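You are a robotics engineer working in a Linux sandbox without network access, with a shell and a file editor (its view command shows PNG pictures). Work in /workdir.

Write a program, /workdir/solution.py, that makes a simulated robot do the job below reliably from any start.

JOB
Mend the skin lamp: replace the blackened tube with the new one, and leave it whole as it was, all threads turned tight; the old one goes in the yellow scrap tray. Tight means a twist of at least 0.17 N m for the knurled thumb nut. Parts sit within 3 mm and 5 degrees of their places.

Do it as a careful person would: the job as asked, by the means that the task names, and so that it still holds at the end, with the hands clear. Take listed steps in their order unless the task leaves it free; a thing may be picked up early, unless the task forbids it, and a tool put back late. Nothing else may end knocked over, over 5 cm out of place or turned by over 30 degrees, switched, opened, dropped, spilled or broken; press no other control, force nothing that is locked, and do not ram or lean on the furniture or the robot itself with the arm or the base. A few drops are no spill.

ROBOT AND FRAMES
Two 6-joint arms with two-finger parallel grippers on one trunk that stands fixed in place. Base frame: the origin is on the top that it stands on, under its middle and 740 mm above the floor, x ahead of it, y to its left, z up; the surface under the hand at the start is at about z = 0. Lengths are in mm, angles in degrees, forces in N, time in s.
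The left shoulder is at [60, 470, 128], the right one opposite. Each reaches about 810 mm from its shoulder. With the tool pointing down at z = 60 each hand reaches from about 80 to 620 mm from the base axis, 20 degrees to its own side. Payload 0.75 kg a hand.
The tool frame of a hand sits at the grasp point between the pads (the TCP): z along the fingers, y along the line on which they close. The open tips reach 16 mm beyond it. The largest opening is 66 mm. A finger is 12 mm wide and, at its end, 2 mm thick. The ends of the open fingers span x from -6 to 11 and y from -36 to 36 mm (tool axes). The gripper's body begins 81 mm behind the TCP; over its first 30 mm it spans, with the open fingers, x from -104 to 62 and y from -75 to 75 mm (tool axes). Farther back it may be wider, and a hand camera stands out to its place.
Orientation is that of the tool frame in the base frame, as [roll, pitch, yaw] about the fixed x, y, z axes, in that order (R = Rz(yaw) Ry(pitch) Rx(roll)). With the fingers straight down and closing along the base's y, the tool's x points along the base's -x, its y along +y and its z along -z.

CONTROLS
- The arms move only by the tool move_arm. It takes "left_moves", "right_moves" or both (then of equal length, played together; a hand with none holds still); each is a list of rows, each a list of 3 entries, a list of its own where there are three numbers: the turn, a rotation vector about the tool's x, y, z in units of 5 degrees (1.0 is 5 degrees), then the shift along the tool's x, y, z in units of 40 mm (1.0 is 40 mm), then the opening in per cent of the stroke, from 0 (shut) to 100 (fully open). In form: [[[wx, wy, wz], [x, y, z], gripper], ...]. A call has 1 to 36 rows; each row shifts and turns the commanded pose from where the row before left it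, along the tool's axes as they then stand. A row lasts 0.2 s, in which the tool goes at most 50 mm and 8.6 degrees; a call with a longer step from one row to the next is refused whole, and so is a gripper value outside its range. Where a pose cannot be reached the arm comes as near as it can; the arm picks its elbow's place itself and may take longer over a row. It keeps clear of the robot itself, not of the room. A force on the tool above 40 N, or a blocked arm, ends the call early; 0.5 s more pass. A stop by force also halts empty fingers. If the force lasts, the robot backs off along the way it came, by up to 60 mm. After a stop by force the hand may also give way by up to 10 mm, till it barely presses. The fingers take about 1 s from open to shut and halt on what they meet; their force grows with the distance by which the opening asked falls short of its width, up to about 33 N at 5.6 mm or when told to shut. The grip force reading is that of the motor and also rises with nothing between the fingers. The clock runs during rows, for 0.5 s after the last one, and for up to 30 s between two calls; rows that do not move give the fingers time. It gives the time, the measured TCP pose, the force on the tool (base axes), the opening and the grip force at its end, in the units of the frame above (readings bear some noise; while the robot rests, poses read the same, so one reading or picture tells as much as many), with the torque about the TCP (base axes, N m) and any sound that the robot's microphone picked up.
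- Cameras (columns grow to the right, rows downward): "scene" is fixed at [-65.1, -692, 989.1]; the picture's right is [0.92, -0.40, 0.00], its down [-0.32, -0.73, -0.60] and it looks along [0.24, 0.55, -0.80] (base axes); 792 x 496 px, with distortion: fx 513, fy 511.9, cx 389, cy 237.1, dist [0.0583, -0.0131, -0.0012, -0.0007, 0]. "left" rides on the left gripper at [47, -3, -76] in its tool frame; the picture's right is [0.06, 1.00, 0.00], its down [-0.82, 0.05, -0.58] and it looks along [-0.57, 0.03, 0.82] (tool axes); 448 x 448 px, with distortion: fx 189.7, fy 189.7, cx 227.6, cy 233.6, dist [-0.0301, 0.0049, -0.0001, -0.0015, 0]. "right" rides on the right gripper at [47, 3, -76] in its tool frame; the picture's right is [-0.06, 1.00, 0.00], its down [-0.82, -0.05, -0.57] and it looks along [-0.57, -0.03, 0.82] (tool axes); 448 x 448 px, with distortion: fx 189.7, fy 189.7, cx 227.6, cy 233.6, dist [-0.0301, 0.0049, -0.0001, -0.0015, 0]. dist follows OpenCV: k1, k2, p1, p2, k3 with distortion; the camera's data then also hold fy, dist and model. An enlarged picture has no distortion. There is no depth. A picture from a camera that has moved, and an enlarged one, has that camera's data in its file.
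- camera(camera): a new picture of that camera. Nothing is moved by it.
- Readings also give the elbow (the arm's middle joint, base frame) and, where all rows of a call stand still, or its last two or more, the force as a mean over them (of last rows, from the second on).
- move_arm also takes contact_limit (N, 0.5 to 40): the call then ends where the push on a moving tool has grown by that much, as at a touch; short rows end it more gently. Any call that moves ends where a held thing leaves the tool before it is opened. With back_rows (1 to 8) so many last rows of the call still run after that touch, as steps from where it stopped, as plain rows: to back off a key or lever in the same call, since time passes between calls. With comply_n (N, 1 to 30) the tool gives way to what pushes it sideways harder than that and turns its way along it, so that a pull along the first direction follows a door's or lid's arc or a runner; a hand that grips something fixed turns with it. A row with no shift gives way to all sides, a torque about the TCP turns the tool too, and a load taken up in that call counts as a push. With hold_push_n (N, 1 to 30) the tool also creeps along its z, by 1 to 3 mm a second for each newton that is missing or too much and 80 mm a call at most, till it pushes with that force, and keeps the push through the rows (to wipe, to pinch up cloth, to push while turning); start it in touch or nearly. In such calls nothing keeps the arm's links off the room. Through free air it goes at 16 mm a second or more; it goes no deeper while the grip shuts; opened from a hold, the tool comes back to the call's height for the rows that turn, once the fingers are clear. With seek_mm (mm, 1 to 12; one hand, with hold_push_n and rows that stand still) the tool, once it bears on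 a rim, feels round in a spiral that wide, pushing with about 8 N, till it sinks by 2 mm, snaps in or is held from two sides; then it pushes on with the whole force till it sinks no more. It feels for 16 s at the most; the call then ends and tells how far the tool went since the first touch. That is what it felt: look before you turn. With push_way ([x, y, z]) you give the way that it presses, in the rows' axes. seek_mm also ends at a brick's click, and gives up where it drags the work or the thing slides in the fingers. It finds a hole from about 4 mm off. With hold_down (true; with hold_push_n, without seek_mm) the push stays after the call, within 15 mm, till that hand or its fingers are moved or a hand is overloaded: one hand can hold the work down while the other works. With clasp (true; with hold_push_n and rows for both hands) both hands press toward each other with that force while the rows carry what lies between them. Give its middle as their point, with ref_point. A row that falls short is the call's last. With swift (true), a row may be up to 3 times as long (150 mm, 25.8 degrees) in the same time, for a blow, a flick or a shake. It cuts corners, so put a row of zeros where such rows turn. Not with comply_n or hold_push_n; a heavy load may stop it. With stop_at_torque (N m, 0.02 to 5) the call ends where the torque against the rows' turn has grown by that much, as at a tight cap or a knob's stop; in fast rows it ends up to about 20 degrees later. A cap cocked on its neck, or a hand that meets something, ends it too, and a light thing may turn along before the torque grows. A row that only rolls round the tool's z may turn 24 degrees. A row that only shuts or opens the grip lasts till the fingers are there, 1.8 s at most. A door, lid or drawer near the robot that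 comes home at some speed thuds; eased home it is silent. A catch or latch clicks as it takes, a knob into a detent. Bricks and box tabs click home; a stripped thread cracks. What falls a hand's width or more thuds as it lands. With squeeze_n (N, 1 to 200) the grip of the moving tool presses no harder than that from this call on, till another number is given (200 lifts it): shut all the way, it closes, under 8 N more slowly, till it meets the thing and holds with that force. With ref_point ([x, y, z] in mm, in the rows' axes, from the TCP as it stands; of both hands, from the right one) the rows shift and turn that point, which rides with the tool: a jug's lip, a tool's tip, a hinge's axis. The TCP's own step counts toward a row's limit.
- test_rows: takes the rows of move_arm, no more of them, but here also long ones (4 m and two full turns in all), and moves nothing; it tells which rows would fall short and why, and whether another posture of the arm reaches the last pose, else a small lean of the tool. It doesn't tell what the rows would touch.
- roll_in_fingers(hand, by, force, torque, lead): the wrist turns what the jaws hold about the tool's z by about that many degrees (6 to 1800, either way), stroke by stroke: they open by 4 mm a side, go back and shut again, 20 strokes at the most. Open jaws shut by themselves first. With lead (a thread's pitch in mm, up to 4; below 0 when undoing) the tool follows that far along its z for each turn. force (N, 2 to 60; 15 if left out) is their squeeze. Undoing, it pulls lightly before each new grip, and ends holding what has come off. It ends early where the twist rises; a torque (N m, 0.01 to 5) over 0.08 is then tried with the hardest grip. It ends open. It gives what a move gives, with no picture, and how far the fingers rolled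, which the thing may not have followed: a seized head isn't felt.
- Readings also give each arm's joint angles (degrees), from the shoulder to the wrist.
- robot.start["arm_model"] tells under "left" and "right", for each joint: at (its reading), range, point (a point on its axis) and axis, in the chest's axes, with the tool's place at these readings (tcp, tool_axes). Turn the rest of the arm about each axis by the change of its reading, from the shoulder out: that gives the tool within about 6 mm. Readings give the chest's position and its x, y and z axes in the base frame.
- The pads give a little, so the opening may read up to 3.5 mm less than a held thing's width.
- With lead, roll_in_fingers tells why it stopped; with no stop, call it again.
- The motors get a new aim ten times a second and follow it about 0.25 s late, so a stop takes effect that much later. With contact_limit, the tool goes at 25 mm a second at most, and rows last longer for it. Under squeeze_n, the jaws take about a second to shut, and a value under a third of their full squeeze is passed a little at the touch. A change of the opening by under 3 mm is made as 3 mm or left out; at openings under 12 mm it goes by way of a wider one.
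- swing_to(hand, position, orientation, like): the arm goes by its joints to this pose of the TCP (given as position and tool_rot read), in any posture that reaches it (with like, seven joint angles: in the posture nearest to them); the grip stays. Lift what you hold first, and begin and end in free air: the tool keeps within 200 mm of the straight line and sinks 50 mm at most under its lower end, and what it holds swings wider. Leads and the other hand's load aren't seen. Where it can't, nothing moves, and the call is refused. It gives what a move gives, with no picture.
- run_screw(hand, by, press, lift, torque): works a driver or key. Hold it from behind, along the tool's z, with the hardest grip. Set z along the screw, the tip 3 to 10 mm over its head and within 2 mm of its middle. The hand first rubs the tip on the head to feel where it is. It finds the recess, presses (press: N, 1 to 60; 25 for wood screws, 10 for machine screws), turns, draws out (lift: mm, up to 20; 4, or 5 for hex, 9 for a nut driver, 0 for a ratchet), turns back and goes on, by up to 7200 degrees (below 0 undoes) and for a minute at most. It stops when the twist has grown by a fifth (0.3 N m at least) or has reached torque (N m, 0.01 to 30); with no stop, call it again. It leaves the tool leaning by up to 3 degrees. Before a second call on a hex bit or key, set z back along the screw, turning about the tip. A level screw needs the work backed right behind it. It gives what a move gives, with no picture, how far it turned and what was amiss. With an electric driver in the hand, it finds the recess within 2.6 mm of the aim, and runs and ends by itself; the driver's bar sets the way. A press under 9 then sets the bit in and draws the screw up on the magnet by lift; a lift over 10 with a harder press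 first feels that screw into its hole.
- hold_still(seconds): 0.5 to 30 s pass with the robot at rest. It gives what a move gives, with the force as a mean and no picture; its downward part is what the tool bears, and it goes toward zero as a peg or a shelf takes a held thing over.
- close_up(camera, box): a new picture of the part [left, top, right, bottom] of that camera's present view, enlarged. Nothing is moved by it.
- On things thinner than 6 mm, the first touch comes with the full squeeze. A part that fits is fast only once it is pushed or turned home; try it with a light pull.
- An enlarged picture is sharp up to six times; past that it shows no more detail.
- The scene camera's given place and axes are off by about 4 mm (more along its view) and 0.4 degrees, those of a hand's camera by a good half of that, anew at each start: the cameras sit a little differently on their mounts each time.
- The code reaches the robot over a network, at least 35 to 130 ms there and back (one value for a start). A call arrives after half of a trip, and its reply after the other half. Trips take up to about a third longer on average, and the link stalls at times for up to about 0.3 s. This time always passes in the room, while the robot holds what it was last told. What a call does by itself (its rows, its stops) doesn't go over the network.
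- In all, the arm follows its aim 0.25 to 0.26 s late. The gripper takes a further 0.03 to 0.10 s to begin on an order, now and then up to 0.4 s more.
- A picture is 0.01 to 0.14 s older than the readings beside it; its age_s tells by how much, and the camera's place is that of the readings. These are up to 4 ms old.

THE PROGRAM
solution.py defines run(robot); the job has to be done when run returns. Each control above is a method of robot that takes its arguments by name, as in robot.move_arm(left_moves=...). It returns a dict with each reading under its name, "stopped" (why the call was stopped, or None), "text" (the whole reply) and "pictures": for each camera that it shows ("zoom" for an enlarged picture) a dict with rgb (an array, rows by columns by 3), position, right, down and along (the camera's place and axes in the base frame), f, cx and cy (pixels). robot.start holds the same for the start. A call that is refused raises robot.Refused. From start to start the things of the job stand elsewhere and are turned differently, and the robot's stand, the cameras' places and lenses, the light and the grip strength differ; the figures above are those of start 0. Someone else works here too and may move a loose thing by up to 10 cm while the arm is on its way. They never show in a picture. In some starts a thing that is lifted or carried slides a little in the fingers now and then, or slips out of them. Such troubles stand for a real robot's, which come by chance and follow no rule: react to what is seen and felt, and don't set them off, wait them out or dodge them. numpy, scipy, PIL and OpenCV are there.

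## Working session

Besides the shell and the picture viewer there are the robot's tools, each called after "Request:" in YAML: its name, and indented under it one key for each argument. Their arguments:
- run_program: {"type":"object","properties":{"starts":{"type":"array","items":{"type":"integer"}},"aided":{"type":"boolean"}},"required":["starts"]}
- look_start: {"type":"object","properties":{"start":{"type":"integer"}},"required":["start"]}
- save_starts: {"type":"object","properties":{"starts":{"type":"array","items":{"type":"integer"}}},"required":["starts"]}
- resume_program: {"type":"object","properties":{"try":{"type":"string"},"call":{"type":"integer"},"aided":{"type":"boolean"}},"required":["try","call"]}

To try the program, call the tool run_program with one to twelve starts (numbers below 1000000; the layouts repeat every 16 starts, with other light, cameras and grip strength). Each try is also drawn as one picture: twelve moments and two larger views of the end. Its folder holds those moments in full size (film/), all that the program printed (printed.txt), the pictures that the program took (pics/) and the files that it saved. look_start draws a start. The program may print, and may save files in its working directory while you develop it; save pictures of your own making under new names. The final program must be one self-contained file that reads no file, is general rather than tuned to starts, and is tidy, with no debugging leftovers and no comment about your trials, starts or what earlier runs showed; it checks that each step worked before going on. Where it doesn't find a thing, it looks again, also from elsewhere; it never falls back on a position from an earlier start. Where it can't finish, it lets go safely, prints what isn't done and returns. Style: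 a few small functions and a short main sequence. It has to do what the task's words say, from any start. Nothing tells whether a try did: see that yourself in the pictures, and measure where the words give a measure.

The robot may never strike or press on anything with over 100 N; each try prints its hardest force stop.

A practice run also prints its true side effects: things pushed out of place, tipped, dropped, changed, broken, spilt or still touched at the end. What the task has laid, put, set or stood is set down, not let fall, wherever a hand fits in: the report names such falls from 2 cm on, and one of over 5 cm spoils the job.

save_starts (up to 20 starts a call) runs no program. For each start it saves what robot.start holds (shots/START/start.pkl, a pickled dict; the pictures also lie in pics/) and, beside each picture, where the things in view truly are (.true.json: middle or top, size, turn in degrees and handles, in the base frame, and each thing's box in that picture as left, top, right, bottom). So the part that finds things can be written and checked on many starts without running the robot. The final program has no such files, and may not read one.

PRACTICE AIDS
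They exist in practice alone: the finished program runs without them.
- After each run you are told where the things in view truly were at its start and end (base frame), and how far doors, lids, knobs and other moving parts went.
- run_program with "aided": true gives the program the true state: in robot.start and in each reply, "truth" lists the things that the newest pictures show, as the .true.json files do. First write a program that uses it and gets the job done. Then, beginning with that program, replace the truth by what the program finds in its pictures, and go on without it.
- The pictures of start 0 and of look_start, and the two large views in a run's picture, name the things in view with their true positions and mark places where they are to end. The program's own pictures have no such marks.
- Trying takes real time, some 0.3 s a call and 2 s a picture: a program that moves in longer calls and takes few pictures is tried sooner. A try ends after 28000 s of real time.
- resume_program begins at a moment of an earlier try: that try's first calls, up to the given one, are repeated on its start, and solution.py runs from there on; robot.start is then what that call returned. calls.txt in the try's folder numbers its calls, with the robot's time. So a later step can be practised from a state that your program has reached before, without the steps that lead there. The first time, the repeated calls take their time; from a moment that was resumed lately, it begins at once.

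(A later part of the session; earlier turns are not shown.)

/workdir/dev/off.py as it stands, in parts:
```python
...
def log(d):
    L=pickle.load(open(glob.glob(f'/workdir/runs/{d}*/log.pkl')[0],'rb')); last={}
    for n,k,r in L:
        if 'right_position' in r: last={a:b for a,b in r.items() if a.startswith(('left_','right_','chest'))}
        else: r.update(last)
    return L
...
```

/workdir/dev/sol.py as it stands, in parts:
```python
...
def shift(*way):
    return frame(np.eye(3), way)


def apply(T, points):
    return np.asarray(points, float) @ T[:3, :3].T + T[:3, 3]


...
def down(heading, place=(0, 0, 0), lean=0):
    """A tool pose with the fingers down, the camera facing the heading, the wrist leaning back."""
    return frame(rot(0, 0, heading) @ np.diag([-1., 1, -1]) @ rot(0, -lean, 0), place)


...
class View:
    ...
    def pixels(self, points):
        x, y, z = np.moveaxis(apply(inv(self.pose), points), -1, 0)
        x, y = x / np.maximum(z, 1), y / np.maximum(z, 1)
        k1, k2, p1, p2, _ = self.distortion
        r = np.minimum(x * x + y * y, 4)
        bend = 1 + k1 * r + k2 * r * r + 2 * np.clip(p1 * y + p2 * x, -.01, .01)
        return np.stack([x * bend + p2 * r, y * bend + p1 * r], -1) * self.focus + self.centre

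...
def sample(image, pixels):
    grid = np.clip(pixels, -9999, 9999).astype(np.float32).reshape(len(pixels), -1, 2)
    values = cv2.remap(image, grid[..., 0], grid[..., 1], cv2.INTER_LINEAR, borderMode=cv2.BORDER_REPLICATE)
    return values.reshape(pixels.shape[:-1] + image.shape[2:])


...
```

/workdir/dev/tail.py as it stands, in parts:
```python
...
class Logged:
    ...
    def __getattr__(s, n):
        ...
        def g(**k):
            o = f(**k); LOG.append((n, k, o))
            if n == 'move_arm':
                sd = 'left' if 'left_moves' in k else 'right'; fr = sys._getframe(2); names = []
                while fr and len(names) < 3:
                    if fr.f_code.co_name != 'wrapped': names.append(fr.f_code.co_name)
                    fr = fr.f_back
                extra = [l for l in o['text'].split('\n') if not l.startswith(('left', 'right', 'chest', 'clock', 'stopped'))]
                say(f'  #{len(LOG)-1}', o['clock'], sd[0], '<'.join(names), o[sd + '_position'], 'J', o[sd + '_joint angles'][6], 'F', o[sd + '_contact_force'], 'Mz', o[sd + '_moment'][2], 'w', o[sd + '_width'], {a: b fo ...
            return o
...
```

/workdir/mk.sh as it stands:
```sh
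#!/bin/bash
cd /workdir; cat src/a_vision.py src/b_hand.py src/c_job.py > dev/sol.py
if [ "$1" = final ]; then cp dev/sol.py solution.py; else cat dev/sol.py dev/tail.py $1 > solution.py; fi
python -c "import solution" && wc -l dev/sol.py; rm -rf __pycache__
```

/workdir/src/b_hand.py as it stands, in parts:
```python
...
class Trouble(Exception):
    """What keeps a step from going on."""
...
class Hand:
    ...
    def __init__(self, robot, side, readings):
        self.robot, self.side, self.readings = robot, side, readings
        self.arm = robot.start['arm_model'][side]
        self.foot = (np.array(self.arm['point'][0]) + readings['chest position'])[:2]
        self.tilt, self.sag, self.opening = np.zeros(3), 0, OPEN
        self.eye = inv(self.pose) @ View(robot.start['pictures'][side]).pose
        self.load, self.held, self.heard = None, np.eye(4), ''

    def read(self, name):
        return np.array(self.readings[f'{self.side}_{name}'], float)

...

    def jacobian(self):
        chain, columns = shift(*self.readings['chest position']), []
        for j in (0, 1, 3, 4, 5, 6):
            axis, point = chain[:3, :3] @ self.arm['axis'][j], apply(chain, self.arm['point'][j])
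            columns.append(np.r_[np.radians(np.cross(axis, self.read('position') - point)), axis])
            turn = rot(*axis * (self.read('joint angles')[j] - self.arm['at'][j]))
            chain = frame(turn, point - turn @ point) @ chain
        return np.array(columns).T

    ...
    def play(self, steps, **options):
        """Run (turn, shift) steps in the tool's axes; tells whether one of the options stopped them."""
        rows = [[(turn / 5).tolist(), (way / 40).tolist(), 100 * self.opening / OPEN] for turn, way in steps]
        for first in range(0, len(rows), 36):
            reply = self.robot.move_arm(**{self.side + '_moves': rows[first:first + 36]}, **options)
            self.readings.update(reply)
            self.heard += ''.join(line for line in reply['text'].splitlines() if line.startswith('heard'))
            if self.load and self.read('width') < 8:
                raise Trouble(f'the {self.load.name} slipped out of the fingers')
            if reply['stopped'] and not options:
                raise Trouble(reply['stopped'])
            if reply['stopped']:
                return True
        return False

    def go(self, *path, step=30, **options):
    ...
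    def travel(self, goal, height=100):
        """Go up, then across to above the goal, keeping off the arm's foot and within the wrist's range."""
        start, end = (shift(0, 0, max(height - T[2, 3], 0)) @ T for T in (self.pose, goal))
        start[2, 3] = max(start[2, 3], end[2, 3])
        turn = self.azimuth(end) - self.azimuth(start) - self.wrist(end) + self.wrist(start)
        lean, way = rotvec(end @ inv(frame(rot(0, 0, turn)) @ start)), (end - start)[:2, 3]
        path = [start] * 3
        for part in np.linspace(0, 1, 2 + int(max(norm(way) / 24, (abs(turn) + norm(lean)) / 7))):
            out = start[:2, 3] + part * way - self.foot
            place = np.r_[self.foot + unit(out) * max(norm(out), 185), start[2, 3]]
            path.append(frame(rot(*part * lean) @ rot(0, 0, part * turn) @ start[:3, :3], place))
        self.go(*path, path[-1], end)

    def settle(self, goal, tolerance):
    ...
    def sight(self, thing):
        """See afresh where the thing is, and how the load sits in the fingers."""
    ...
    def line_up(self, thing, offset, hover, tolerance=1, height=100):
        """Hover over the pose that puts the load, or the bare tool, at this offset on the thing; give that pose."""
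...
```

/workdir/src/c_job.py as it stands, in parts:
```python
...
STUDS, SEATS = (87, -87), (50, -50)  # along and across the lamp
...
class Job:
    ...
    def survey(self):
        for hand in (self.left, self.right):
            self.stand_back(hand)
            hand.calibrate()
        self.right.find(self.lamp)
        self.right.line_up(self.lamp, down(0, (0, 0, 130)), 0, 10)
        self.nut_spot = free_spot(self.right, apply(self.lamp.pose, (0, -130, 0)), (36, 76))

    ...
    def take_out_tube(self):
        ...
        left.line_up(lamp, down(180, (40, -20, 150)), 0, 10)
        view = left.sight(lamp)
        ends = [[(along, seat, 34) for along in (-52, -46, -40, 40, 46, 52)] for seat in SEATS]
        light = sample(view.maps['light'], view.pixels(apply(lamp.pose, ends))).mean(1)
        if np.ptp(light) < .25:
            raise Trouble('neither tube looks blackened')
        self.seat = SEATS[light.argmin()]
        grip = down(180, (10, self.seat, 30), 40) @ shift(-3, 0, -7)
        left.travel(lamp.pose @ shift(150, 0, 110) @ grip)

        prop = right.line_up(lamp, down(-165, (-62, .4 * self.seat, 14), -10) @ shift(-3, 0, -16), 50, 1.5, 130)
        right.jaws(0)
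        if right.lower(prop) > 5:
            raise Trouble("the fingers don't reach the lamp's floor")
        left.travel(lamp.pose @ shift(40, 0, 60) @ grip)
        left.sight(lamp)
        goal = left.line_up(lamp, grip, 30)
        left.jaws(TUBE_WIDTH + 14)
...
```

```bash
cd /workdir/runs && cut -c1-200 017_start32/trace.txt | awk 'NR<48 || NR>72'| head -100
```

```text
== survey [] #0
== stand_back [] #0
  #1 0.8 l go<travel<stand_back [288.1, -2.6, 226.8] J 64.0 F [-3.5, 8.5, -2.6] Mz -0.04 w 66.0   
  #2 2.0 l roll<jaws<calibrate [287.5, -3.2, 227.1] J 64.0 F [-3.5, 5.4, -1.1] Mz -0.02 w 40.0   
  #4 3.5 l roll<jaws<calibrate [287.8, -3.2, 227.3] J 64.0 F [-1.6, 3.6, 1.2] Mz -0.07 w 66.0   
== stand_back [] #4
  #5 6.3 r go<travel<stand_back [300.5, -470.0, 318.7] J 0.0 F [5.8, 0.4, 5.7] Mz -0.01 w 66.0   
  #6 7.5 r roll<jaws<calibrate [300.4, -470.5, 319.1] J -0.1 F [7.0, -0.2, 6.3] Mz -0.01 w 40.0   
  #8 8.9 r roll<jaws<calibrate [300.7, -470.3, 318.6] J -0.1 F [7.6, 0.7, 7.1] Mz 0.0 w 66.0   
  #9 13.7 r go<travel<look_down [168.3, -160.5, 317.1] J 70.6 F [-3.2, -8.6, -8.8] Mz 0.05 w 66.0   
  @10 lamp 300 [119.4, -138.3, 2.2, -0.4, 2.5, 91.7] [(384, 0.68), (214, 0.38)] [([134.0, -198.0, 28.0], -90.0, 0)]
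  #11 15.0 r roll<jaws<line_up [168.3, -160.5, 317.1] J 70.6 F [-2.8, -8.9, -8.7] Mz 0.06 w 66.0   
  #12 20.8 r go<travel<line_up [132.9, -134.2, 136.1] J -15.7 F [-0.7, 1.0, 4.3] Mz 0.01 w 66.0   
  @13 lamp 20 [133.8, -132.6, 0.4, 0.4, -0.4, 90.5] [(330, 0.71), (183, 0.4)] [([134.0, -198.0, 28.0], -90.0, 0)]
  #14 23.1 r go<settle<line_up [134.2, -133.4, 131.2] J -14.7 F [0.8, 1.4, 4.8] Mz 0.05 w 66.0   
  @15 lamp 20 [133.0, -133.6, 0.0, -0.1, -0.0, 90.4] [(311, 0.7), (67, 0.15)] [([134.0, -198.0, 28.0], -90.0, 0)]
  lined lamp [ 1.28  0.05  0.13  0.37 -0.08  0.16] tilt [-1.83 -0.9   0.  ] sag 1.1 held [0.0, 0.0, 0.0, 0.0, 0.0, 0.0]
  #16 29.1 r go<travel<look_down [262.5, -131.7, 314.4] J 58.9 F [-7.7, -9.9, -10.7] Mz -0.02 w 66.0   
== take_off_nut [87] #17
== straddle_nut [87] #17
  #18 30.0 r roll<jaws<line_up [262.5, -131.7, 314.4] J 58.9 F [-7.4, -11.4, -10.2] Mz -0.06 w 66.0   
  #19 35.4 r go<travel<line_up [134.9, -45.6, 107.8] J 148.5 F [0.8, 2.3, 4.4] Mz -0.03 w 66.0   
  @20 lamp 20 [134.3, -135.2, 0.2, -0.1, 0.4, 90.4] [(270, 0.66), (41, 0.12)] [([134.0, -198.0, 28.0], -90.0, 0)]
  #21 37.7 r go<settle<line_up [134.0, -47.7, 89.4] J 148.0 F [0.2, 0.6, 4.4] Mz 0.03 w 66.0   
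  @22 lamp 20 [135.0, -135.3, -0.2, -0.1, -0.1, 90.4] [(276, 0.69), (31, 0.09)] [([134.0, -198.0, 28.0], -90.0, 0)]
  lined lamp [-0.24  0.53 -1.52  0.13 -0.45  0.3 ] tilt [-2.1  -1.09  0.  ] sag 0.9 held [0.0, 0.0, 0.0, 0.0, 0.0, 0.0]
  #23 39.1 r roll<jaws<straddle_nut [134.0, -47.7, 87.7] J 147.8 F [-0.6, -4.3, 0.8] Mz 0.0 w 34.1   
  #24 41.5 r go<lower<straddle_nut [134.3, -48.1, 69.3] J 148.0 F [0.9, 2.2, 3.6] Mz 0.0 w 34.1 {'contact_limit': 6}  
  #25 42.3 r go<lower<straddle_nut [135.0, -48.0, 67.2] J 147.7 F [-0.2, 0.9, 4.5] Mz 0.05 w 34.1 {'contact_limit': 6}  
  short 0.3 [0.76 0.23 0.28 0.06 0.06 0.  ]
  #26 43.1 r roll<jaws<stroke [135.0, -48.0, 67.2] J 147.7 F [0.1, 0.5, 3.3] Mz 0.02 w 34.1   
  #27 43.9 r roll<stroke<take_off_nut [134.4, -48.8, 64.5] J 134.9 F [0.2, 3.7, 3.9] Mz 0.02 w 34.1   
  #28 44.9 r roll<jaws<grip [134.5, -48.7, 64.5] J 134.6 F [-0.4, 2.2, 3.5] Mz 0.06 w 23.1   
  #29 47.1 r roll<stroke<take_off_nut [134.7, -48.2, 64.3] J 105.2 F [-1.7, -6.0, 9.2] Mz -0.01 w 22.9 {'hold_push_n': 10}  
  #30 47.9 r go<rise<ease [134.7, -48.2, 64.3] J 105.0 F [-1.3, -5.0, 5.7] Mz 0.0 w 22.9   
  #31 48.7 r go<rise<ease [134.7, -48.2, 64.4] J 104.8 F [-2.2, -6.8, 0.9] Mz 0.04 w 22.9   
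  #32 50.1 r roll<jaws<stroke [134.8, -47.3, 63.9] J 104.8 F [1.6, 7.7, 0.7] Mz 0.04 w 33.9   
  #33 51.2 r roll<stroke<take_off_nut [134.2, -50.3, 63.8] J 134.8 F [-0.8, -5.9, 0.0] Mz 0.0 w 33.9   
  #34 52.2 r roll<jaws<grip [134.5, -50.5, 63.9] J 135.0 F [-1.5, -7.5, -0.3] Mz -0.01 w 23.1   
  #35 55.4 r roll<stroke<take_off_nut [130.8, -51.3, 64.4] J -134.4 F [-2.2, -5.2, 0.1] Mz -0.07 w 23.1   
  #36 57.2 r roll<jaws<stroke [130.8, -50.7, 64.1] J -134.3 F [1.4, 7.8, 1.6] Mz -0.01 w 34.1   
  #37 60.2 r roll<stroke<take_off_nut [134.1, -52.0, 64.6] J 134.3 F [-1.3, -3.1, -0.2] Mz 0.04 w 34.1   
  #38 61.2 r roll<jaws<grip [134.3, -51.9, 64.6] J 134.4 F [-0.9, -5.3, 0.9] Mz -0.03 w 23.8   
  #39 64.2 r roll<stroke<take_off_nut [130.9, -52.5, 65.0] J -135.0 F [-2.7, -5.1, 1.8] Mz -0.01 w 23.8   
  #40 65.6 r roll<jaws<stroke [130.9, -52.6, 64.9] J -135.2 F [-1.0, -5.9, -0.7] Mz -0.03 w 33.9   
  #41 68.6 r roll<stroke<take_off_nut [134.1, -52.6, 65.4] J 134.1 F [-0.9, -4.7, -2.9] Mz 0.02 w 33.9   
  #42 69.8 r roll<jaws<grip [133.7, -51.7, 66.6] J 134.5 F [-1.1, -5.8, 0.5] Mz -0.02 w 23.1   
  #68 125.1 r roll<jaws<take_off_nut [135.0, -49.7, 69.0] J -135.7 F [-0.1, 1.3, 1.3] Mz 0.02 w 33.9   
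  #69 126.9 r roll<take_off_nut<run [134.9, -50.7, 68.9] J -11.1 F [-0.5, -2.1, 0.7] Mz 0.04 w 33.9   
  #70 127.9 r roll<jaws<grip [134.8, -50.7, 68.9] J -10.4 F [-0.6, -2.3, 1.8] Mz -0.03 w 23.8   
  #71 129.9 r go<rise<take_off_nut [134.1, -53.0, 82.7] J -10.1 F [0.3, 0.9, -7.2] Mz -0.02 w 23.8   
  #72 132.3 r go<travel<set_down [225.4, -78.4, 95.0] J -22.6 F [3.5, 8.6, -0.9] Mz -0.01 w 23.8   
  #73 133.1 r go<set_down<take_off_nut [226.8, -77.8, 95.3] J -23.0 F [2.7, 7.5, 0.4] Mz 0.02 w 23.8   
  #74 136.7 r go<lower<set_down [228.9, -78.3, 93.5] J -23.2 F [4.4, 8.5, 1.7] Mz 0.01 w 23.8 {'contact_limit': 6}  
  #75 138.5 r go<lower<set_down [230.9, -79.3, 90.4] J -23.6 F [3.0, 5.7, 2.1] Mz 0.05 w 23.8 {'contact_limit': 6}  
  #76 146.3 r go<lower<set_down [269.0, -88.7, 18.9] J -29.1 F [0.0, 1.0, 3.5] Mz 0.05 w 23.8 {'contact_limit': 6}  
  #77 147.7 r go<lower<set_down [270.4, -88.6, 17.7] J -29.5 F [-2.1, -3.3, 0.1] Mz -0.02 w 23.8 {'contact_limit': 6} stopped in row 3 (right hand): the force on the tool changed by as much as was ask
  short 0.8 [-3.8   4.19  0.78  0.84 -0.06  0.4 ]
  #78 149.1 r roll<jaws<release [270.4, -88.7, 17.7] J -29.5 F [-1.5, -2.5, -0.8] Mz 0.01 w 35.9   
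  #79 151.5 r go<rise<release [267.7, -92.6, 47.2] J -29.2 F [-0.1, 0.3, -6.3] Mz -0.04 w 35.9   
  @80 nut 20 [270.3, -86.5, -1.6, 0.7, -0.1, 90.4] [(52, 0.65), (17, 0.21)] [([270.0, -85.0, 8.0], -150.0, 0), ([134.0, -221.0, 53.0], -90.0, 0)]
== take_off_nut [-87] #80
== straddle_nut [-87] #80
  #81 153.4 r roll<jaws<line_up [267.7, -92.8, 47.6] J -29.2 F [-0.2, -1.8, -0.4] Mz 0.02 w 65.8   
  #82 154.4 r go<travel<line_up [267.1, -93.4, 69.9] J -29.2 F [-0.6, -0.6, -8.9] Mz -0.03 w 65.8   
  @83 lamp 20 [134.6, -137.6, -0.8, 0.2, -0.7, 90.3] [(102, 0.8), (1, 0.01)] [([134.0, -202.0, 28.0], -90.0, 0)]
  #84 155.5 r go<travel<line_up [267.0, -93.6, 70.2] J -29.1 F [-0.1, -0.8, -8.1] Mz -0.04 w 65.8   
  @85 lamp 20 [133.7, -138.0, 0.1, -0.1, 0.0, 90.3] [(103, 0.8), (2, 0.02)] [([134.0, -202.0, 28.0], -90.0, 0)]
  #86 156.6 r go<travel<line_up [267.0, -93.6, 70.2] J -29.1 F [-0.6, -0.9, -8.5] Mz 0.01 w 65.8   
  @87 lamp 20 [133.7, -137.8, 0.1, 0.1, 0.0, 90.2] [(101, 0.78), (0, 0.0)] [([134.0, -202.0, 28.0], -90.0, 0)]
  #88 157.7 r go<travel<line_up [267.0, -93.6, 70.2] J -29.1 F [0.1, 0.0, -7.5] Mz -0.03 w 65.8   
  @89 lamp 20 [133.7, -137.8, -0.0, 0.0, 0.0, 90.2] [(101, 0.78), (0, 0.0)] [([134.0, -202.0, 28.0], -90.0, 0)]
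  #90 158.7 r go<travel<line_up [267.0, -93.6, 70.2] J -29.1 F [0.1, -0.6, -7.8] Mz 0.01 w 65.8   
  @91 lamp 20 [133.8, -138.0, -0.0, -0.1, -0.0, 90.3] [(104, 0.81), (1, 0.01)] [([134.0, -202.0, 28.0], -90.0, 0)]
  #92 159.8 r go<travel<line_up [267.0, -93.6, 70.2] J -29.1 F [-0.7, 0.1, -9.0] Mz -0.04 w 65.8   
  @93 lamp 20 [133.7, -138.0, -0.0, -0.1, -0.0, 90.3] [(100, 0.78), (0, 0.0)] [([134.0, -202.0, 28.0], -90.0, 0)]
  #94 160.8 r go<travel<line_up [267.0, -93.6, 70.2] J -29.1 F [0.0, -0.1, -8.4] Mz 0.0 w 65.8   
  @95 lamp 20 [133.7, -137.7, 0.1, 0.1, 0.1, 90.3] [(101, 0.78), (2, 0.02)] [([134.0, -202.0, 28.0], -90.0, 0)]
  #96 161.8 r go<travel<line_up [267.0, -93.6, 70.2] J -29.1 F [-0.5, 0.1, -8.6] Mz -0.02 w 65.8   
  @97 lamp 20 [133.8, -138.0, -0.1, -0.1, -0.0, 90.3] [(104, 0.81), (0, 0.0)] [([134.0, -202.0, 28.0], -90.0, 0)]
  #98 162.9 r go<travel<line_up [267.0, -93.6, 70.2] J -29.1 F [-0.3, 0.6, -8.0] Mz -0.04 w 65.8   
  @99 lamp 20 [133.7, -137.9, -0.0, 0.0, -0.0, 90.3] [(103, 0.8), (1, 0.01)] [([134.0, -202.0, 28.0], -90.0, 0)]
  #100 164.0 r go<travel<line_up [267.0, -93.6, 70.2] J -29.1 F [0.5, 1.1, -7.7] Mz 0.01 w 65.8   
  @101 lamp 20 [133.7, -137.8, -0.0, 0.1, 0.0, 90.3] [(104, 0.81), (0, 0.0)] [([134.0, -202.0, 28.0], -90.0, 0)]
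!! TROUBLE ("the hand doesn't come to rest over the lamp",) #101
Traceback (most recent call last):
  File "solution.py", line 831, in run
    try: _run(Logged(robot))
         ~~~~^^^^^^^^^^^^^^^
  File "solution.py", line 767, in run
    job.take_off_nut(stud)
    ~~~~~~~~~~~~~~~~^^^^^^
  File "solution.py", line 807, in wrapped
    r = f(*a, **k)
  File "solution.py", line 612, in take_off_nut
    self.straddle_nut(stud)
    ~~~~~~~~~~~~~~~~~^^^^^^
  File "solution.py", line 807, in wrapped
    r = f(*a, **k)
  File "solution.py", line 596, in straddle_nut
```

```bash
cd /workdir/runs && sed -n '/== take_off_cover/,$p' 017_start33/trace.txt | cut -c1-200 | head -72
```

```text
== take_off_cover [] #137
  #138 249.4 r go<travel<look_down [293.1, -732.9, 316.4] J -56.4 F [-6.3, 8.5, -9.0] Mz 0.01 w 65.9   
  #139 250.7 r go<travel<look_down [294.8, -781.9, 314.1] J -53.5 F [-7.2, 11.4, -10.6] Mz -0.04 w 65.9   
== pick_cover [] #140
  #141 251.5 r roll<jaws<line_up [294.8, -781.9, 314.1] J -53.5 F [-8.1, 10.9, -9.9] Mz -0.07 w 65.9   
  #142 259.3 r go<travel<line_up [140.9, -138.7, 213.8] J -13.9 F [3.4, 11.9, 3.1] Mz 0.01 w 65.9   
  #143 260.4 r go<travel<line_up [140.3, -142.4, 134.4] J -15.0 F [-0.9, 1.4, 5.0] Mz -0.06 w 65.9   
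  @144 cover 20 [136.9, -145.7, 0.6, 0.1, 0.2, 90.2] [(324, 0.71), (69, 0.15)] [([134.0, -137.0, 43.0], -90.0, 0)]
  #145 262.6 r go<settle<line_up [138.2, -143.0, 90.1] J -17.1 F [-0.1, 1.3, 4.6] Mz 0.06 w 65.9   
  #146 264.5 r go<settle<line_up [136.6, -143.3, 92.4] J -17.2 F [-0.3, 1.4, 4.1] Mz 0.03 w 65.9   
  @147 cover 20 [138.1, -145.9, 0.2, 0.1, 0.0, 89.7] [(305, 0.78), (43, 0.11)] [([134.0, -137.0, 43.0], -90.0, 0)]
  #148 266.8 r go<settle<line_up [138.1, -143.0, 91.9] J -16.5 F [0.2, 1.4, 4.6] Mz 0.06 w 65.9   
  @149 cover 20 [138.1, -145.8, 0.3, 0.1, 0.0, 89.8] [(311, 0.79), (36, 0.09)] [([134.0, -137.0, 43.0], -90.0, 0)]
  lined cover [-0.03 -0.13 -0.33 -0.1  -0.13 -0.13] tilt [-3.44 -2.82  0.  ] sag 1.9 held [0.0, 0.0, 0.0, 0.0, 0.0, 0.0]
  #150 269.6 r go<lower<pick_cover [139.0, -142.8, 66.6] J -16.9 F [-0.4, 0.3, 5.2] Mz 0.08 w 65.9 {'contact_limit': 6}  
  short -0.6 [ 0.87  0.07 -0.63  0.01 -0.03 -0.32]
  #151 271.3 r roll<jaws<grip [138.8, -142.7, 66.5] J -17.3 F [1.4, 6.1, 10.4] Mz 0.04 w 47.4   
  #152 274.2 r go<rise<pick_cover [136.8, -146.8, 98.5] J -17.0 F [-0.2, 0.7, -9.3] Mz -0.09 w 47.4   
  #153 281.2 r go<travel<set_down [282.6, -713.2, 127.8] J -141.5 F [-6.7, 8.7, -5.4] Mz 0.05 w 47.4   
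  #154 282.5 r go<set_down<take_off_cover [288.4, -723.3, 74.2] J -141.4 F [0.6, -1.5, 3.5] Mz -0.02 w 47.4   
  #155 285.9 r go<lower<set_down [286.2, -721.5, 45.0] J -141.7 F [-1.4, 1.0, -0.1] Mz 0.1 w 47.4 {'contact_limit': 6} stopped in row 14 (right hand): the force on the tool changed by as much as was a
  short 0.8 [ 0.43 -1.68  0.85 -0.2  -0.11 -0.01]
  #156 287.0 r roll<jaws<release [285.8, -720.9, 44.9] J -141.6 F [-1.9, 0.9, -1.0] Mz -0.03 w 65.9   
  #157 289.4 r go<rise<release [283.0, -717.9, 77.2] J -141.3 F [0.7, 0.1, -7.0] Mz -0.06 w 65.9   
  @158 cover 20 [286.4, -723.6, -23.7, 0.4, 0.0, 90.0] [(312, 0.78), (47, 0.14)] [([280.0, -734.0, 22.0], -89.0, 0)]
== take_out_tube [] #158
  #159 294.4 l go<travel<look_down [170.3, 161.1, 316.6] J 70.3 F [-3.0, 7.3, -8.6] Mz -0.06 w 65.9   
  @160 tray 300 [272.5, 158.6, -8.2, 0.1, -1.3, 90.1] [(156, 0.94), (84, 0.57)] [([254.0, 160.0, 14.0], -90.0, 0)]
  #161 295.6 l roll<jaws<line_up [170.3, 161.2, 316.6] J 70.3 F [-2.1, 7.4, -7.0] Mz -0.02 w 65.9   
  #162 298.7 l go<travel<line_up [165.1, 20.0, 316.0] J 28.2 F [-2.7, 11.4, -8.0] Mz 0.03 w 65.9   
  @163 lamp 20 [136.3, -145.9, 9.2, -0.1, 0.5, 90.9] [(418, 0.78)] [([134.0, -208.0, 28.0], -90.0, 0)]
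  #164 300.4 l go<travel<line_up [165.1, 17.9, 313.6] J 27.5 F [1.4, -5.0, 4.8] Mz 0.04 w 65.9   
  @165 lamp 20 [139.4, -145.6, 0.7, -0.6, -0.3, 91.0] [(407, 0.76), (94, 0.17)] [([134.0, -208.0, 28.0], -90.0, 0)]
  #166 302.3 l go<travel<line_up [164.8, 16.9, 313.6] J 26.7 F [-2.9, 11.8, -6.9] Mz 0.06 w 65.9   
  @167 lamp 20 [137.8, -142.9, -0.3, 0.1, 0.0, 90.9] [(414, 0.77), (94, 0.18)] [([134.0, -208.0, 28.0], -90.0, 0)]
  #168 304.1 l go<travel<line_up [164.5, 15.3, 313.3] J 26.0 F [-0.3, 5.4, -2.4] Mz 0.0 w 65.9   
  @169 lamp 20 [137.9, -142.9, 0.2, -0.0, 0.0, 91.0] [(393, 0.72), (81, 0.15)] [([134.0, -208.0, 28.0], -90.0, 0)]
  #170 306.0 l go<travel<line_up [164.3, 13.6, 312.2] J 25.2 F [1.6, -2.9, 4.9] Mz 0.07 w 65.9   
  @171 lamp 20 [138.1, -143.1, 0.6, -0.4, -0.6, 91.0] [(398, 0.72), (97, 0.18)] [([134.0, -208.0, 28.0], -90.0, 0)]
  #172 307.8 l go<travel<line_up [163.9, 12.3, 312.0] J 24.7 F [-2.4, 9.7, -5.0] Mz 0.04 w 65.9   
  @173 lamp 20 [134.9, -141.7, 0.0, -0.6, 0.0, 91.0] [(409, 0.74), (104, 0.19)] [([134.0, -208.0, 28.0], -90.0, 0)]
  #174 309.8 l go<travel<line_up [163.7, 10.7, 310.3] J 23.6 F [-2.0, 7.5, -4.6] Mz 0.05 w 65.9   
  @175 lamp 20 [134.6, -138.3, 0.3, -0.7, -0.5, 90.9] [(405, 0.72), (88, 0.16)] [([134.0, -208.0, 28.0], -90.0, 0)]
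  #176 311.7 l go<travel<line_up [163.3, 9.9, 310.7] J 23.0 F [-2.5, 9.4, -5.4] Mz 0.07 w 65.9   
  @177 lamp 20 [131.8, -134.8, 0.4, -0.3, 0.2, 90.9] [(418, 0.73), (91, 0.16)] [([134.0, -208.0, 28.0], -90.0, 0)]
  #178 313.5 l go<travel<line_up [161.8, 8.7, 310.2] J 22.6 F [-1.8, 6.9, -2.3] Mz -0.01 w 65.9   
  @179 lamp 20 [132.7, -133.0, -0.1, 0.2, 0.0, 90.9] [(409, 0.72), (89, 0.16)] [([134.0, -208.0, 28.0], -90.0, 0)]
  #180 315.3 l go<travel<line_up [162.4, 6.7, 309.0] J 21.9 F [-1.5, 8.1, -4.3] Mz 0.0 w 65.9   
  @181 lamp 20 [132.6, -134.3, 0.2, 0.4, 0.4, 90.8] [(419, 0.73), (89, 0.16)] [([134.0, -208.0, 28.0], -90.0, 0)]
!! TROUBLE ("the hand doesn't come to rest over the lamp",) #181
Traceback (most recent call last):
  File "solution.py", line 831, in run
    try: _run(Logged(robot))
         ~~~~^^^^^^^^^^^^^^^
  File "solution.py", line 769, in run
    job.take_out_tube()
    ~~~~~~~~~~~~~~~~~^^
  File "solution.py", line 807, in wrapped
    r = f(*a, **k)
  File "solution.py", line 644, in take_out_tube
    left.line_up(lamp, down(180, (40, -20, 150)), 0, 10)
    ~~~~~~~~~~~~^^^^^^^^^^^^^^^^^^^^^^^^^^^^^^^^^^^^^^^^
  File "solution.py", line 807, in wrapped
    r = f(*a, **k)
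  File "solution.py", line 529, in line_up
    raise Trouble(f"the hand doesn't come to rest over the {thing.name}")
<run_path>.Trouble: the hand doesn't come to rest over the lamp
```

```bash
cd /workdir/dev && python -c "
from off import *
import re
std=re.compile(r'^(left|right)_|^chest|^clock')
for run,ids in (('017_start32',(1,72,73,74,82,84)),('017_start33',(162,164,166)),('017_start34',(1,86,88))):
  L=log(run)
  for i in ids:
    n,k,r=L[i]; print(run,i,len(list(k.values())[0]),[l for l in r['text'].split('\n') if not std.match(l)], [a for a in r if not std.match(a)], r['left_joint angles'], r['left_position'], r['right_joint angles'],r['right_position'])
"; ls ../runs/017_start32/film
```

```text
017_start32 1 29 ['left hand out of reach, approached as far as the arm can: row 1 (row 1: the arm is stretched; short by 16.0 mm and 0.0 degrees)', "left joints allow a turn about the tool's z of: [240.0, -110.0]"] ['stopped', 'text', 'left hand out of reach, approached as far as the arm can', "left joints allow a turn about the tool's z of", 'truth', 'pictures'] [64.3, 47.1, 0.0, 15.6, -0.1, 117.9, 64.0] [288.1, -2.6, 226.8] [25.9, -17.4, 0.0, 93.0, 0.0, 105.2, 25.8] [289.5, -358.4, 306.8]
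017_start32 72 13 ['right hand out of reach, approached as far as the arm can: row 9 (row 9: the arm would meet the other arm; short by 9.0 mm and 0.0 degrees)', "right joints allow a turn about the tool's z of: [190.0, -150.0]"] ['stopped', 'text', 'right hand out of reach, approached as far as the arm can', "right joints allow a turn about the tool's z of", 'truth', 'pictures'] [64.2, 48.4, 0.0, 12.9, 0.0, 119.6, 63.8] [288.4, -1.9, 227.1] [65.9, 17.8, 0.0, 91.8, 2.7, 72.2, -22.6] [225.4, -78.4, 95.0]
017_start32 73 5 ['right hand out of reach, approached as far as the arm can: row 1 (row 1: the arm would meet the other arm; short by 11.0 mm and 0.0 degrees)', "right joints allow a turn about the tool's z of: [0.0, -150.0]"] ['stopped', 'text', 'right hand out of reach, approached as far as the arm can', "right joints allow a turn about the tool's z of", 'truth', 'pictures'] [64.2, 48.4, 0.0, 12.9, 0.0, 119.6, 63.8] [288.4, -1.9, 227.1] [65.7, 17.8, 0.0, 91.8, 2.7, 72.0, -23.0] [226.8, -77.8, 95.3]
017_start32 74 36 ['right hand out of reach, approached as far as the arm can: row 14 (row 14: the arm would meet the other arm; short by 3.0 mm and 0.0 degrees)', "right joints allow a turn about the tool's z of: [0.0, -150.0]"] ['stopped', 'text', 'right hand out of reach, approached as far as the arm can', "right joints allow a turn about the tool's z of", 'truth', 'pictures'] [64.2, 48.4, 0.0, 12.9, 0.0, 119.6, 63.8] [288.4, -1.9, 227.1] [65.5, 17.9, 0.0, 92.1, 2.7, 71.4, -23.2] [228.9, -78.3, 93.5]
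017_start32 82 15 ['right hand out of reach, approached as far as the arm can: row 2 (row 2: the arm would meet the other arm; short by 27.0 mm and 0.0 degrees)', "right joints allow a turn about the tool's z of: [200.0, -140.0]"] ['stopped', 'text', 'right hand out of reach, approached as far as the arm can', "right joints allow a turn about the tool's z of", 'truth', 'pictures'] [64.1, 48.2, 0.0, 12.4, 0.0, 119.8, 63.8] [288.7, -0.9, 230.7] [60.0, 21.0, 0.0, 92.1, 2.7, 69.5, -29.2] [267.1, -93.4, 69.9]
017_start32 84 15 ['right hand out of reach, approached as far as the arm can: row 1 (row 1: the arm would meet the other arm; short by 15.0 mm and 0.0 degrees)', "right joints allow a turn about the tool's z of: [200.0, -140.0]"] ['stopped', 'text', 'right hand out of reach, approached as far as the arm can', "right joints allow a turn about the tool's z of", 'truth', 'pictures'] [64.1, 48.2, 0.0, 12.4, 0.0, 119.8, 63.8] [289.0, -0.8, 230.7] [60.0, 21.0, 0.0, 92.1, 2.7, 69.7, -29.1] [267.0, -93.6, 70.2]
017_start33 162 25 ['left hand out of reach, approached as far as the arm can: row 12 (row 12: joint 5 at its end (1 is at the shoulder); short by 11.0 mm and 3.0 degrees)', "left joints allow a turn about the tool's z of: [200.0, -140.0]"] ['stopped', 'text', 'left hand out of reach, approached as far as the arm can', "left joints allow a turn about the tool's z of", 'truth', 'pictures'] [77.3, 34.9, 0.0, 19.3, -1.2, 126.2, 28.2] [165.1, 20.0, 316.0] [-49.9, 5.1, 0.0, 113.7, 3.5, 65.6, -141.3] [283.1, -718.0, 77.7]
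017_start33 164 17 ['left hand out of reach, approached as far as the arm can: row 5 (row 5: joint 5 at its end (1 is at the shoulder); short by 19.0 mm and 6.0 degrees)', "left joints allow a turn about the tool's z of: [200.0, -140.0]"] ['stopped', 'text', 'left hand out of reach, approached as far as the arm can', "left joints allow a turn about the tool's z of", 'truth', 'pictures'] [77.3, 34.8, 0.0, 19.9, -1.2, 125.6, 27.5] [165.1, 17.9, 313.6] [-49.9, 5.1, 0.0, 113.7, 3.5, 65.6, -141.3] [283.1, -718.0, 77.7]
017_start33 166 17 ['left hand out of reach, approached as far as the arm can: row 5 (row 5: joint 5 at its end (1 is at the shoulder); short by 18.0 mm and 6.0 degrees)', "left joints allow a turn about the tool's z of: [200.0, -140.0]"] ['stopped', 'text', 'left hand out of reach, approached as far as the arm can', "left joints allow a turn about the tool's z of", 'truth', 'pictures'] [77.4, 35.3, 0.0, 19.0, -1.2, 125.9, 26.7] [164.8, 16.9, 313.6] [-49.9, 5.1, 0.0, 113.7, 3.5, 65.6, -141.3] [283.1, -718.0, 77.7]
017_start34 1 29 ['left hand out of reach, approached as far as the arm can: row 1 (row 1: the arm is stretched; short by 17.0 mm and 0.0 degrees)', "left joints allow a turn about the tool's z of: [240.0, -110.0]"] ['stopped', 'text', 'left hand out of reach, approached as far as the arm can', "left joints allow a turn about the tool's z of", 'truth', 'pictures'] [64.4, 48.4, 0.0, 13.7, 0.1, 118.4, 64.1] [287.7, -5.7, 223.7] [28.0, -17.2, 0.0, 94.8, -0.1, 103.1, 27.9] [288.7, -348.7, 297.0]
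017_start34 86 16 ['right hand out of reach, approached as far as the arm can: row 2 (row 2: the arm would meet the other arm; short by 26.0 mm and 0.0 degrees)', "right joints allow a turn about the tool's z of: [200.0, 0.0]"] ['stopped', 'text', 'right hand out of reach, approached as far as the arm can', "right joints allow a turn about the tool's z of", 'truth', 'pictures'] [64.4, 49.5, 0.0, 11.7, 0.1, 119.4, 64.1] [287.6, -6.2, 221.8] [58.8, 20.3, 0.0, 92.9, 1.3, 69.1, -31.6] [277.7, -101.8, 70.7]
017_start34 88 15 ['right hand out of reach, approached as far as the arm can: row 1 (row 1: the arm would meet the other arm; short by 16.0 mm and 0.0 degrees)', "right joints allow a turn about the tool's z of: [200.0, 0.0]"] ['stopped', 'text', 'right hand out of reach, approached as far as the arm can', "right joints allow a turn about the tool's z of", 'truth', 'pictures'] [64.4, 49.5, 0.0, 11.7, 0.1, 119.4, 64.1] [287.6, -6.1, 222.0] [58.8, 20.3, 0.0, 92.8, 1.3, 69.1, -31.6] [277.8, -101.8, 70.9]
00_0s.png
01_14s.png
02_29s.png
03_47s.png
04_60s.png
05_73s.png
06_86s.png
07_99s.png
08_112s.png
09_137s.png
10_154s.png
11_164s.png
```

View /workdir/runs/017_start33/film.png

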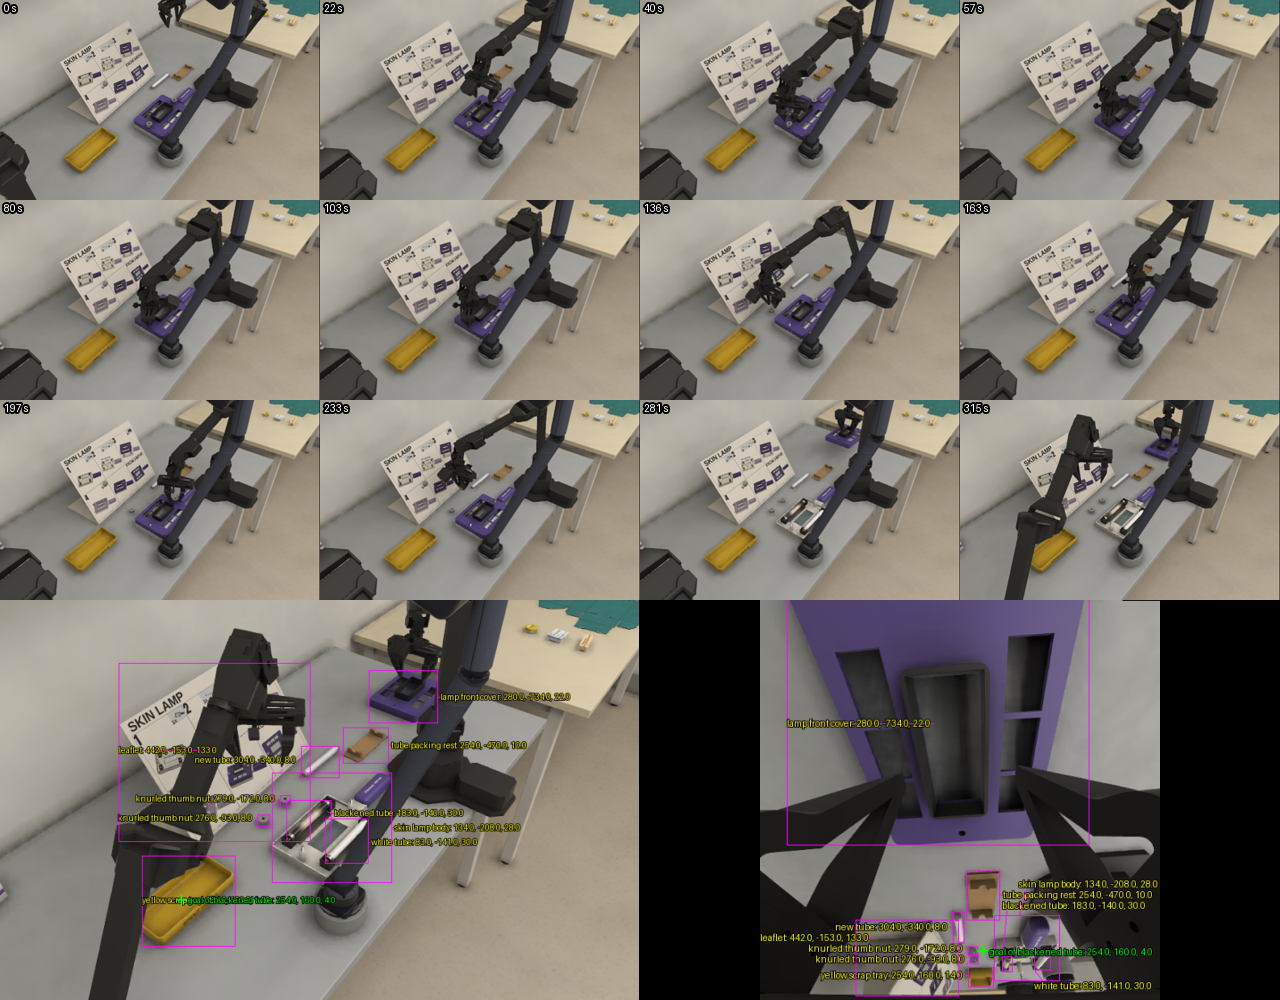

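```bash
cd /workdir && cat > dev/ed.py <<'E'
def edit(path, *pairs):
    path = '/workdir/' + path; s = open(path).read()
    for a, b in zip(pairs[::2], pairs[1::2]):
        assert s.count(a) == 1, (s.count(a), a)
        s = s.replace(a, b)
    open(path, 'w').write(s)
E
cd dev && python - <<'E'
from ed import edit
edit('src/b_hand.py',
"""        self.foot = (np.array(self.arm['point'][0]) + readings['chest position'])[:2]
""","""        self.shoulder = np.array(self.arm['point'][1]) + readings['chest position']
        self.foot = self.shoulder[:2]
""",
"""            if reply['stopped'] and not options:
                raise Trouble(reply['stopped'])
""","""            if 'out of reach' in reply['text'] or reply['stopped'] and not options:
                raise Trouble(reply['stopped'] or f"the {self.side} arm can't get there")
""",
"""        self.go(*path, path[-1], end)
""","""        self.go(*map(self.within_reach, path + [path[-1], end]))
""",
"""    def jacobian(self):""","""    def within_reach(self, pose):
        \"\"\"The pose, brought down as far as the arm's length demands.\"\"\"
        x, y, z = apply(pose, (0, 0, -200)) - self.shoulder
        ceiling = np.sqrt(max(590 ** 2 - x * x - y * y, 170 ** 2))
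        return shift(0, 0, min(ceiling - z, 0)) @ pose

    def jacobian(self):""")
edit('src/c_job.py',
"""        left.line_up(lamp, down(180, (40, -20, 150)), 0, 10)
        view = left.sight(lamp)
        ends = [[(along, seat, 34) for along in (-52, -46, -40, 40, 46, 52)] for seat in SEATS]
        light = sample(view.maps['light'], view.pixels(apply(lamp.pose, ends))).mean(1)
        if np.ptp(light) < .25:
            raise Trouble('neither tube looks blackened')
        self.seat = SEATS[light.argmin()]
""","",
"""        left.travel(lamp.pose @ shift(150, 0, 110) @ grip)
""","""        left.line_up(lamp, shift(100, 0, 100) @ grip, 0, 10)
""",
"""        self.nut_spot = free""","""        view = self.right.sight(self.lamp)
        ends = [[(along, seat + side, 34) for along in (-52, -46, -40) for side in (-4, 0, 4)] for seat in SEATS]
        light = sample(view.maps['light'], view.pixels(apply(self.lamp.pose, ends))).mean(1)
        print(light)
        if np.ptp(light) < .25:
            raise Trouble('neither tube looks blackened')
        self.seat = SEATS[light.argmin()]
        self.nut_spot = free""")
edit('dev/tail.py',"if not l.startswith(('left', 'right', 'chest', 'clock', 'stopped'))]","if not l.startswith(('left_', 'right_', 'chest', 'clock', 'stopped')) and 'allow a turn' not in l]")
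E
../mk.sh
```

```text
783 dev/sol.py
```

Request:
run_program:
  starts: [32,33,34,35]
  aided: true

```text
start 32: the program ran to its end; ended at 374 s after 200 calls; force stops 2, the hardest at 40 N; side effects: w lamp tube old is still touched; picture: runs/018_start32/film.png
truly, at the start (base frame, mm): lamp front cover middle [134.0, -130.0, 43.0], turned -90.0 degrees; white tube middle [84.0, -130.0, 30.0], turned -90.0 degrees; new tube middle [300.0, -514.0, 10.0], turned 135.0 degrees; knurled thumb nut middle [134.0, -43.0, 53.0], turned -90.0 degrees; knurled thumb nut middle [134.0, -217.0, 53.0], turned -90.0 degrees; blackened tube middle [184.0, -130.0, 30.0], turned -90.0 degrees; yellow scrap tray top [254.0, 160.0, 4.0], turned -90.0 degrees; yellow scrap tray middle [254.0, 160.0, 14.0], turned -90.0 degrees; leaflet middle [466.0, -169.0, 133.0], turned -83.0 degrees; skin lamp body middle [134.0, -198.0, 28.0], turned -90.0 degrees; tube packing rest middle [246.0, -483.0, 10.0], turned -77.0 degrees
truly, at the end (base frame, mm): lamp front cover middle [299.0, -735.0, 22.0], turned -90.0 degrees; white tube middle [80.0, -122.0, 30.0], turned -88.0 degrees; new tube middle [300.0, -514.0, 10.0], turned 135.0 degrees; knurled thumb nut middle [274.0, -88.0, 8.0], turned -164.0 degrees; knurled thumb nut middle [274.0, -169.0, 8.0], turned -164.0 degrees; blackened tube middle [180.0, -119.0, 31.0], turned -88.0 degrees; skin lamp body middle [132.0, -188.0, 28.0], turned -88.0 degrees; yellow scrap tray middle [254.0, 160.0, 14.0], turned -90.0 degrees; leaflet middle [466.0, -169.0, 133.0], turned -83.0 degrees; tube packing rest middle [246.0, -483.0, 10.0], turned -77.0 degrees
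[5.04 3.87]
EXC Trouble('stopped in row 2 (left hand): the force on the tool passed its limit at 40 N (the readings are from after the stop); the commanded pose is no ['take_out_tube', 'rise', 'go', 'play']
calls 200 real 347

start 33: the program ran to its end; ended at 365 s after 206 calls; force stops 2, the hardest at 40 N; side effects: w lamp tube old is still touched; picture: runs/018_start33/film.png
truly, at the start (base frame, mm): lamp front cover middle [134.0, -130.0, 43.0], turned -90.0 degrees; white tube middle [84.0, -130.0, 30.0], turned -90.0 degrees; new tube middle [304.0, -340.0, 8.0], turned -91.0 degrees; knurled thumb nut middle [134.0, -43.0, 53.0], turned -90.0 degrees; knurled thumb nut middle [134.0, -217.0, 53.0], turned -90.0 degrees; blackened tube middle [184.0, -130.0, 30.0], turned -90.0 degrees; yellow scrap tray top [254.0, 160.0, 4.0], turned -90.0 degrees; lens tissue box middle [559.0, 420.0, 25.0], turned -79.0 degrees; tube packing rest middle [254.0, -470.0, 10.0], turned -90.0 degrees; leaflet middle [442.0, -153.0, 133.0], turned -86.0 degrees; yellow scrap tray middle [254.0, 160.0, 14.0], turned -90.0 degrees; skin lamp body middle [134.0, -198.0, 28.0], turned -90.0 degrees; drying beads tub middle [559.0, 800.0, 45.0], turned -102.0 degrees
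truly, at the end (base frame, mm): lamp front cover middle [289.0, -734.0, 22.0], turned -89.0 degrees; white tube middle [81.0, -123.0, 31.0], turned -88.0 degrees; new tube middle [304.0, -340.0, 8.0], turned -91.0 degrees; knurled thumb nut middle [280.0, -91.0, 8.0], turned -164.0 degrees; knurled thumb nut middle [283.0, -171.0, 8.0], turned -167.0 degrees; blackened tube middle [181.0, -120.0, 31.0], turned -88.0 degrees; yellow scrap tray top [254.0, 160.0, 4.0], turned -90.0 degrees; skin lamp body middle [133.0, -189.0, 29.0], turned -88.0 degrees; leaflet middle [442.0, -153.0, 133.0], turned -86.0 degrees; tube packing rest middle [254.0, -470.0, 10.0], turned -90.0 degrees; yellow scrap tray middle [254.0, 160.0, 14.0], turned -90.0 degrees
[4.66 3.51]
EXC Trouble('stopped in row 2 (left hand): the force on the tool passed its limit at 40 N (the readings are from after the stop); the commanded pose is no ['take_out_tube', 'rise', 'go', 'play']
calls 206 real 343

start 34: the program ran to its end; ended at 390 s after 209 calls; force stops 2, the hardest at 40 N; side effects: w lamp tube old is still touched; picture: runs/018_start34/film.png
truly, at the start (base frame, mm): lamp front cover middle [134.0, -130.0, 43.0], turned -90.0 degrees; white tube middle [84.0, -130.0, 30.0], turned -90.0 degrees; new tube middle [313.0, -467.0, 11.0], turned 177.0 degrees; knurled thumb nut middle [134.0, -43.0, 53.0], turned -90.0 degrees; knurled thumb nut middle [134.0, -217.0, 53.0], turned -90.0 degrees; blackened tube middle [184.0, -130.0, 30.0], turned -90.0 degrees; yellow scrap tray top [254.0, 160.0, 4.0], turned -90.0 degrees; yellow scrap tray middle [254.0, 160.0, 14.0], turned -90.0 degrees; leaflet middle [463.0, -195.0, 133.0], turned -78.0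 degrees; skin lamp body middle [134.0, -198.0, 28.0], turned -90.0 degrees; tube packing rest middle [269.0, -473.0, 10.0], turned -99.0 degrees
truly, at the end (base frame, mm): lamp front cover middle [300.0, -736.0, 22.0], turned -86.0 degrees; white tube middle [80.0, -123.0, 30.0], turned -87.0 degrees; new tube middle [313.0, -467.0, 11.0], turned 177.0 degrees; knurled thumb nut middle [282.0, -97.0, 8.0], turned -159.0 degrees; knurled thumb nut middle [282.0, -179.0, 8.0], turned -162.0 degrees; blackened tube middle [180.0, -117.0, 31.0], turned -87.0 degrees; skin lamp body middle [134.0, -187.0, 29.0], turned -87.0 degrees; yellow scrap tray middle [254.0, 160.0, 14.0], turned -90.0 degrees; leaflet middle [463.0, -195.0, 133.0], turned -78.0 degrees; tube packing rest middle [269.0, -473.0, 10.0], turned -99.0 degrees
[5.13 3.92]
EXC Trouble('stopped in row 2 (left hand): the force on the tool passed its limit at 40 N (the readings are from after the stop); the commanded pose is no ['take_out_tube', 'rise', 'go', 'play']
calls 209 real 354

start 35: the program ran to its end; ended at 382 s after 210 calls; force stops 2, the hardest at 40 N; side effects: w lamp tube old is still touched; picture: runs/018_start35/film.png
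truly, at the start (base frame, mm): lamp front cover middle [134.0, -130.0, 43.0], turned -90.0 degrees; white tube middle [84.0, -130.0, 30.0], turned -90.0 degrees; new tube middle [350.0, -445.0, 8.0], turned -61.0 degrees; knurled thumb nut middle [134.0, -43.0, 53.0], turned -90.0 degrees; knurled thumb nut middle [134.0, -217.0, 53.0], turned -90.0 degrees; blackened tube middle [184.0, -130.0, 30.0], turned -90.0 degrees; yellow scrap tray top [254.0, 160.0, 4.0], turned -90.0 degrees; lens tissue box middle [559.0, 420.0, 25.0], turned -79.0 degrees; tube packing rest middle [254.0, -470.0, 10.0], turned -90.0 degrees; yellow scrap tray middle [254.0, 160.0, 14.0], turned -90.0 degrees; drying beads tub middle [559.0, 800.0, 45.0], turned -102.0 degrees; leaflet middle [443.0, -125.0, 133.0], turned -97.0 degrees
truly, at the end (base frame, mm): lamp front cover middle [302.0, -740.0, 22.0], turned -91.0 degrees; white tube middle [81.0, -123.0, 31.0], turned -88.0 degrees; new tube middle [350.0, -445.0, 8.0], turned -61.0 degrees; knurled thumb nut middle [278.0, -89.0, 8.0], turned -162.0 degrees; knurled thumb nut middle [277.0, -167.0, 8.0], turned -160.0 degrees; blackened tube middle [181.0, -119.0, 32.0], turned -88.0 degrees; skin lamp body middle [134.0, -189.0, 29.0], turned -88.0 degrees; leaflet middle [443.0, -125.0, 133.0], turned -97.0 degrees; yellow scrap tray middle [254.0, 160.0, 14.0], turned -90.0 degrees; tube packing rest middle [254.0, -470.0, 10.0], turned -90.0 degrees
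[5.15 3.99]
EXC Trouble('stopped in row 2 (left hand): the force on the tool passed its limit at 40 N (the readings are from after the stop); the commanded pose is no ['take_out_tube', 'rise', 'go', 'play']
calls 210 real 355
```

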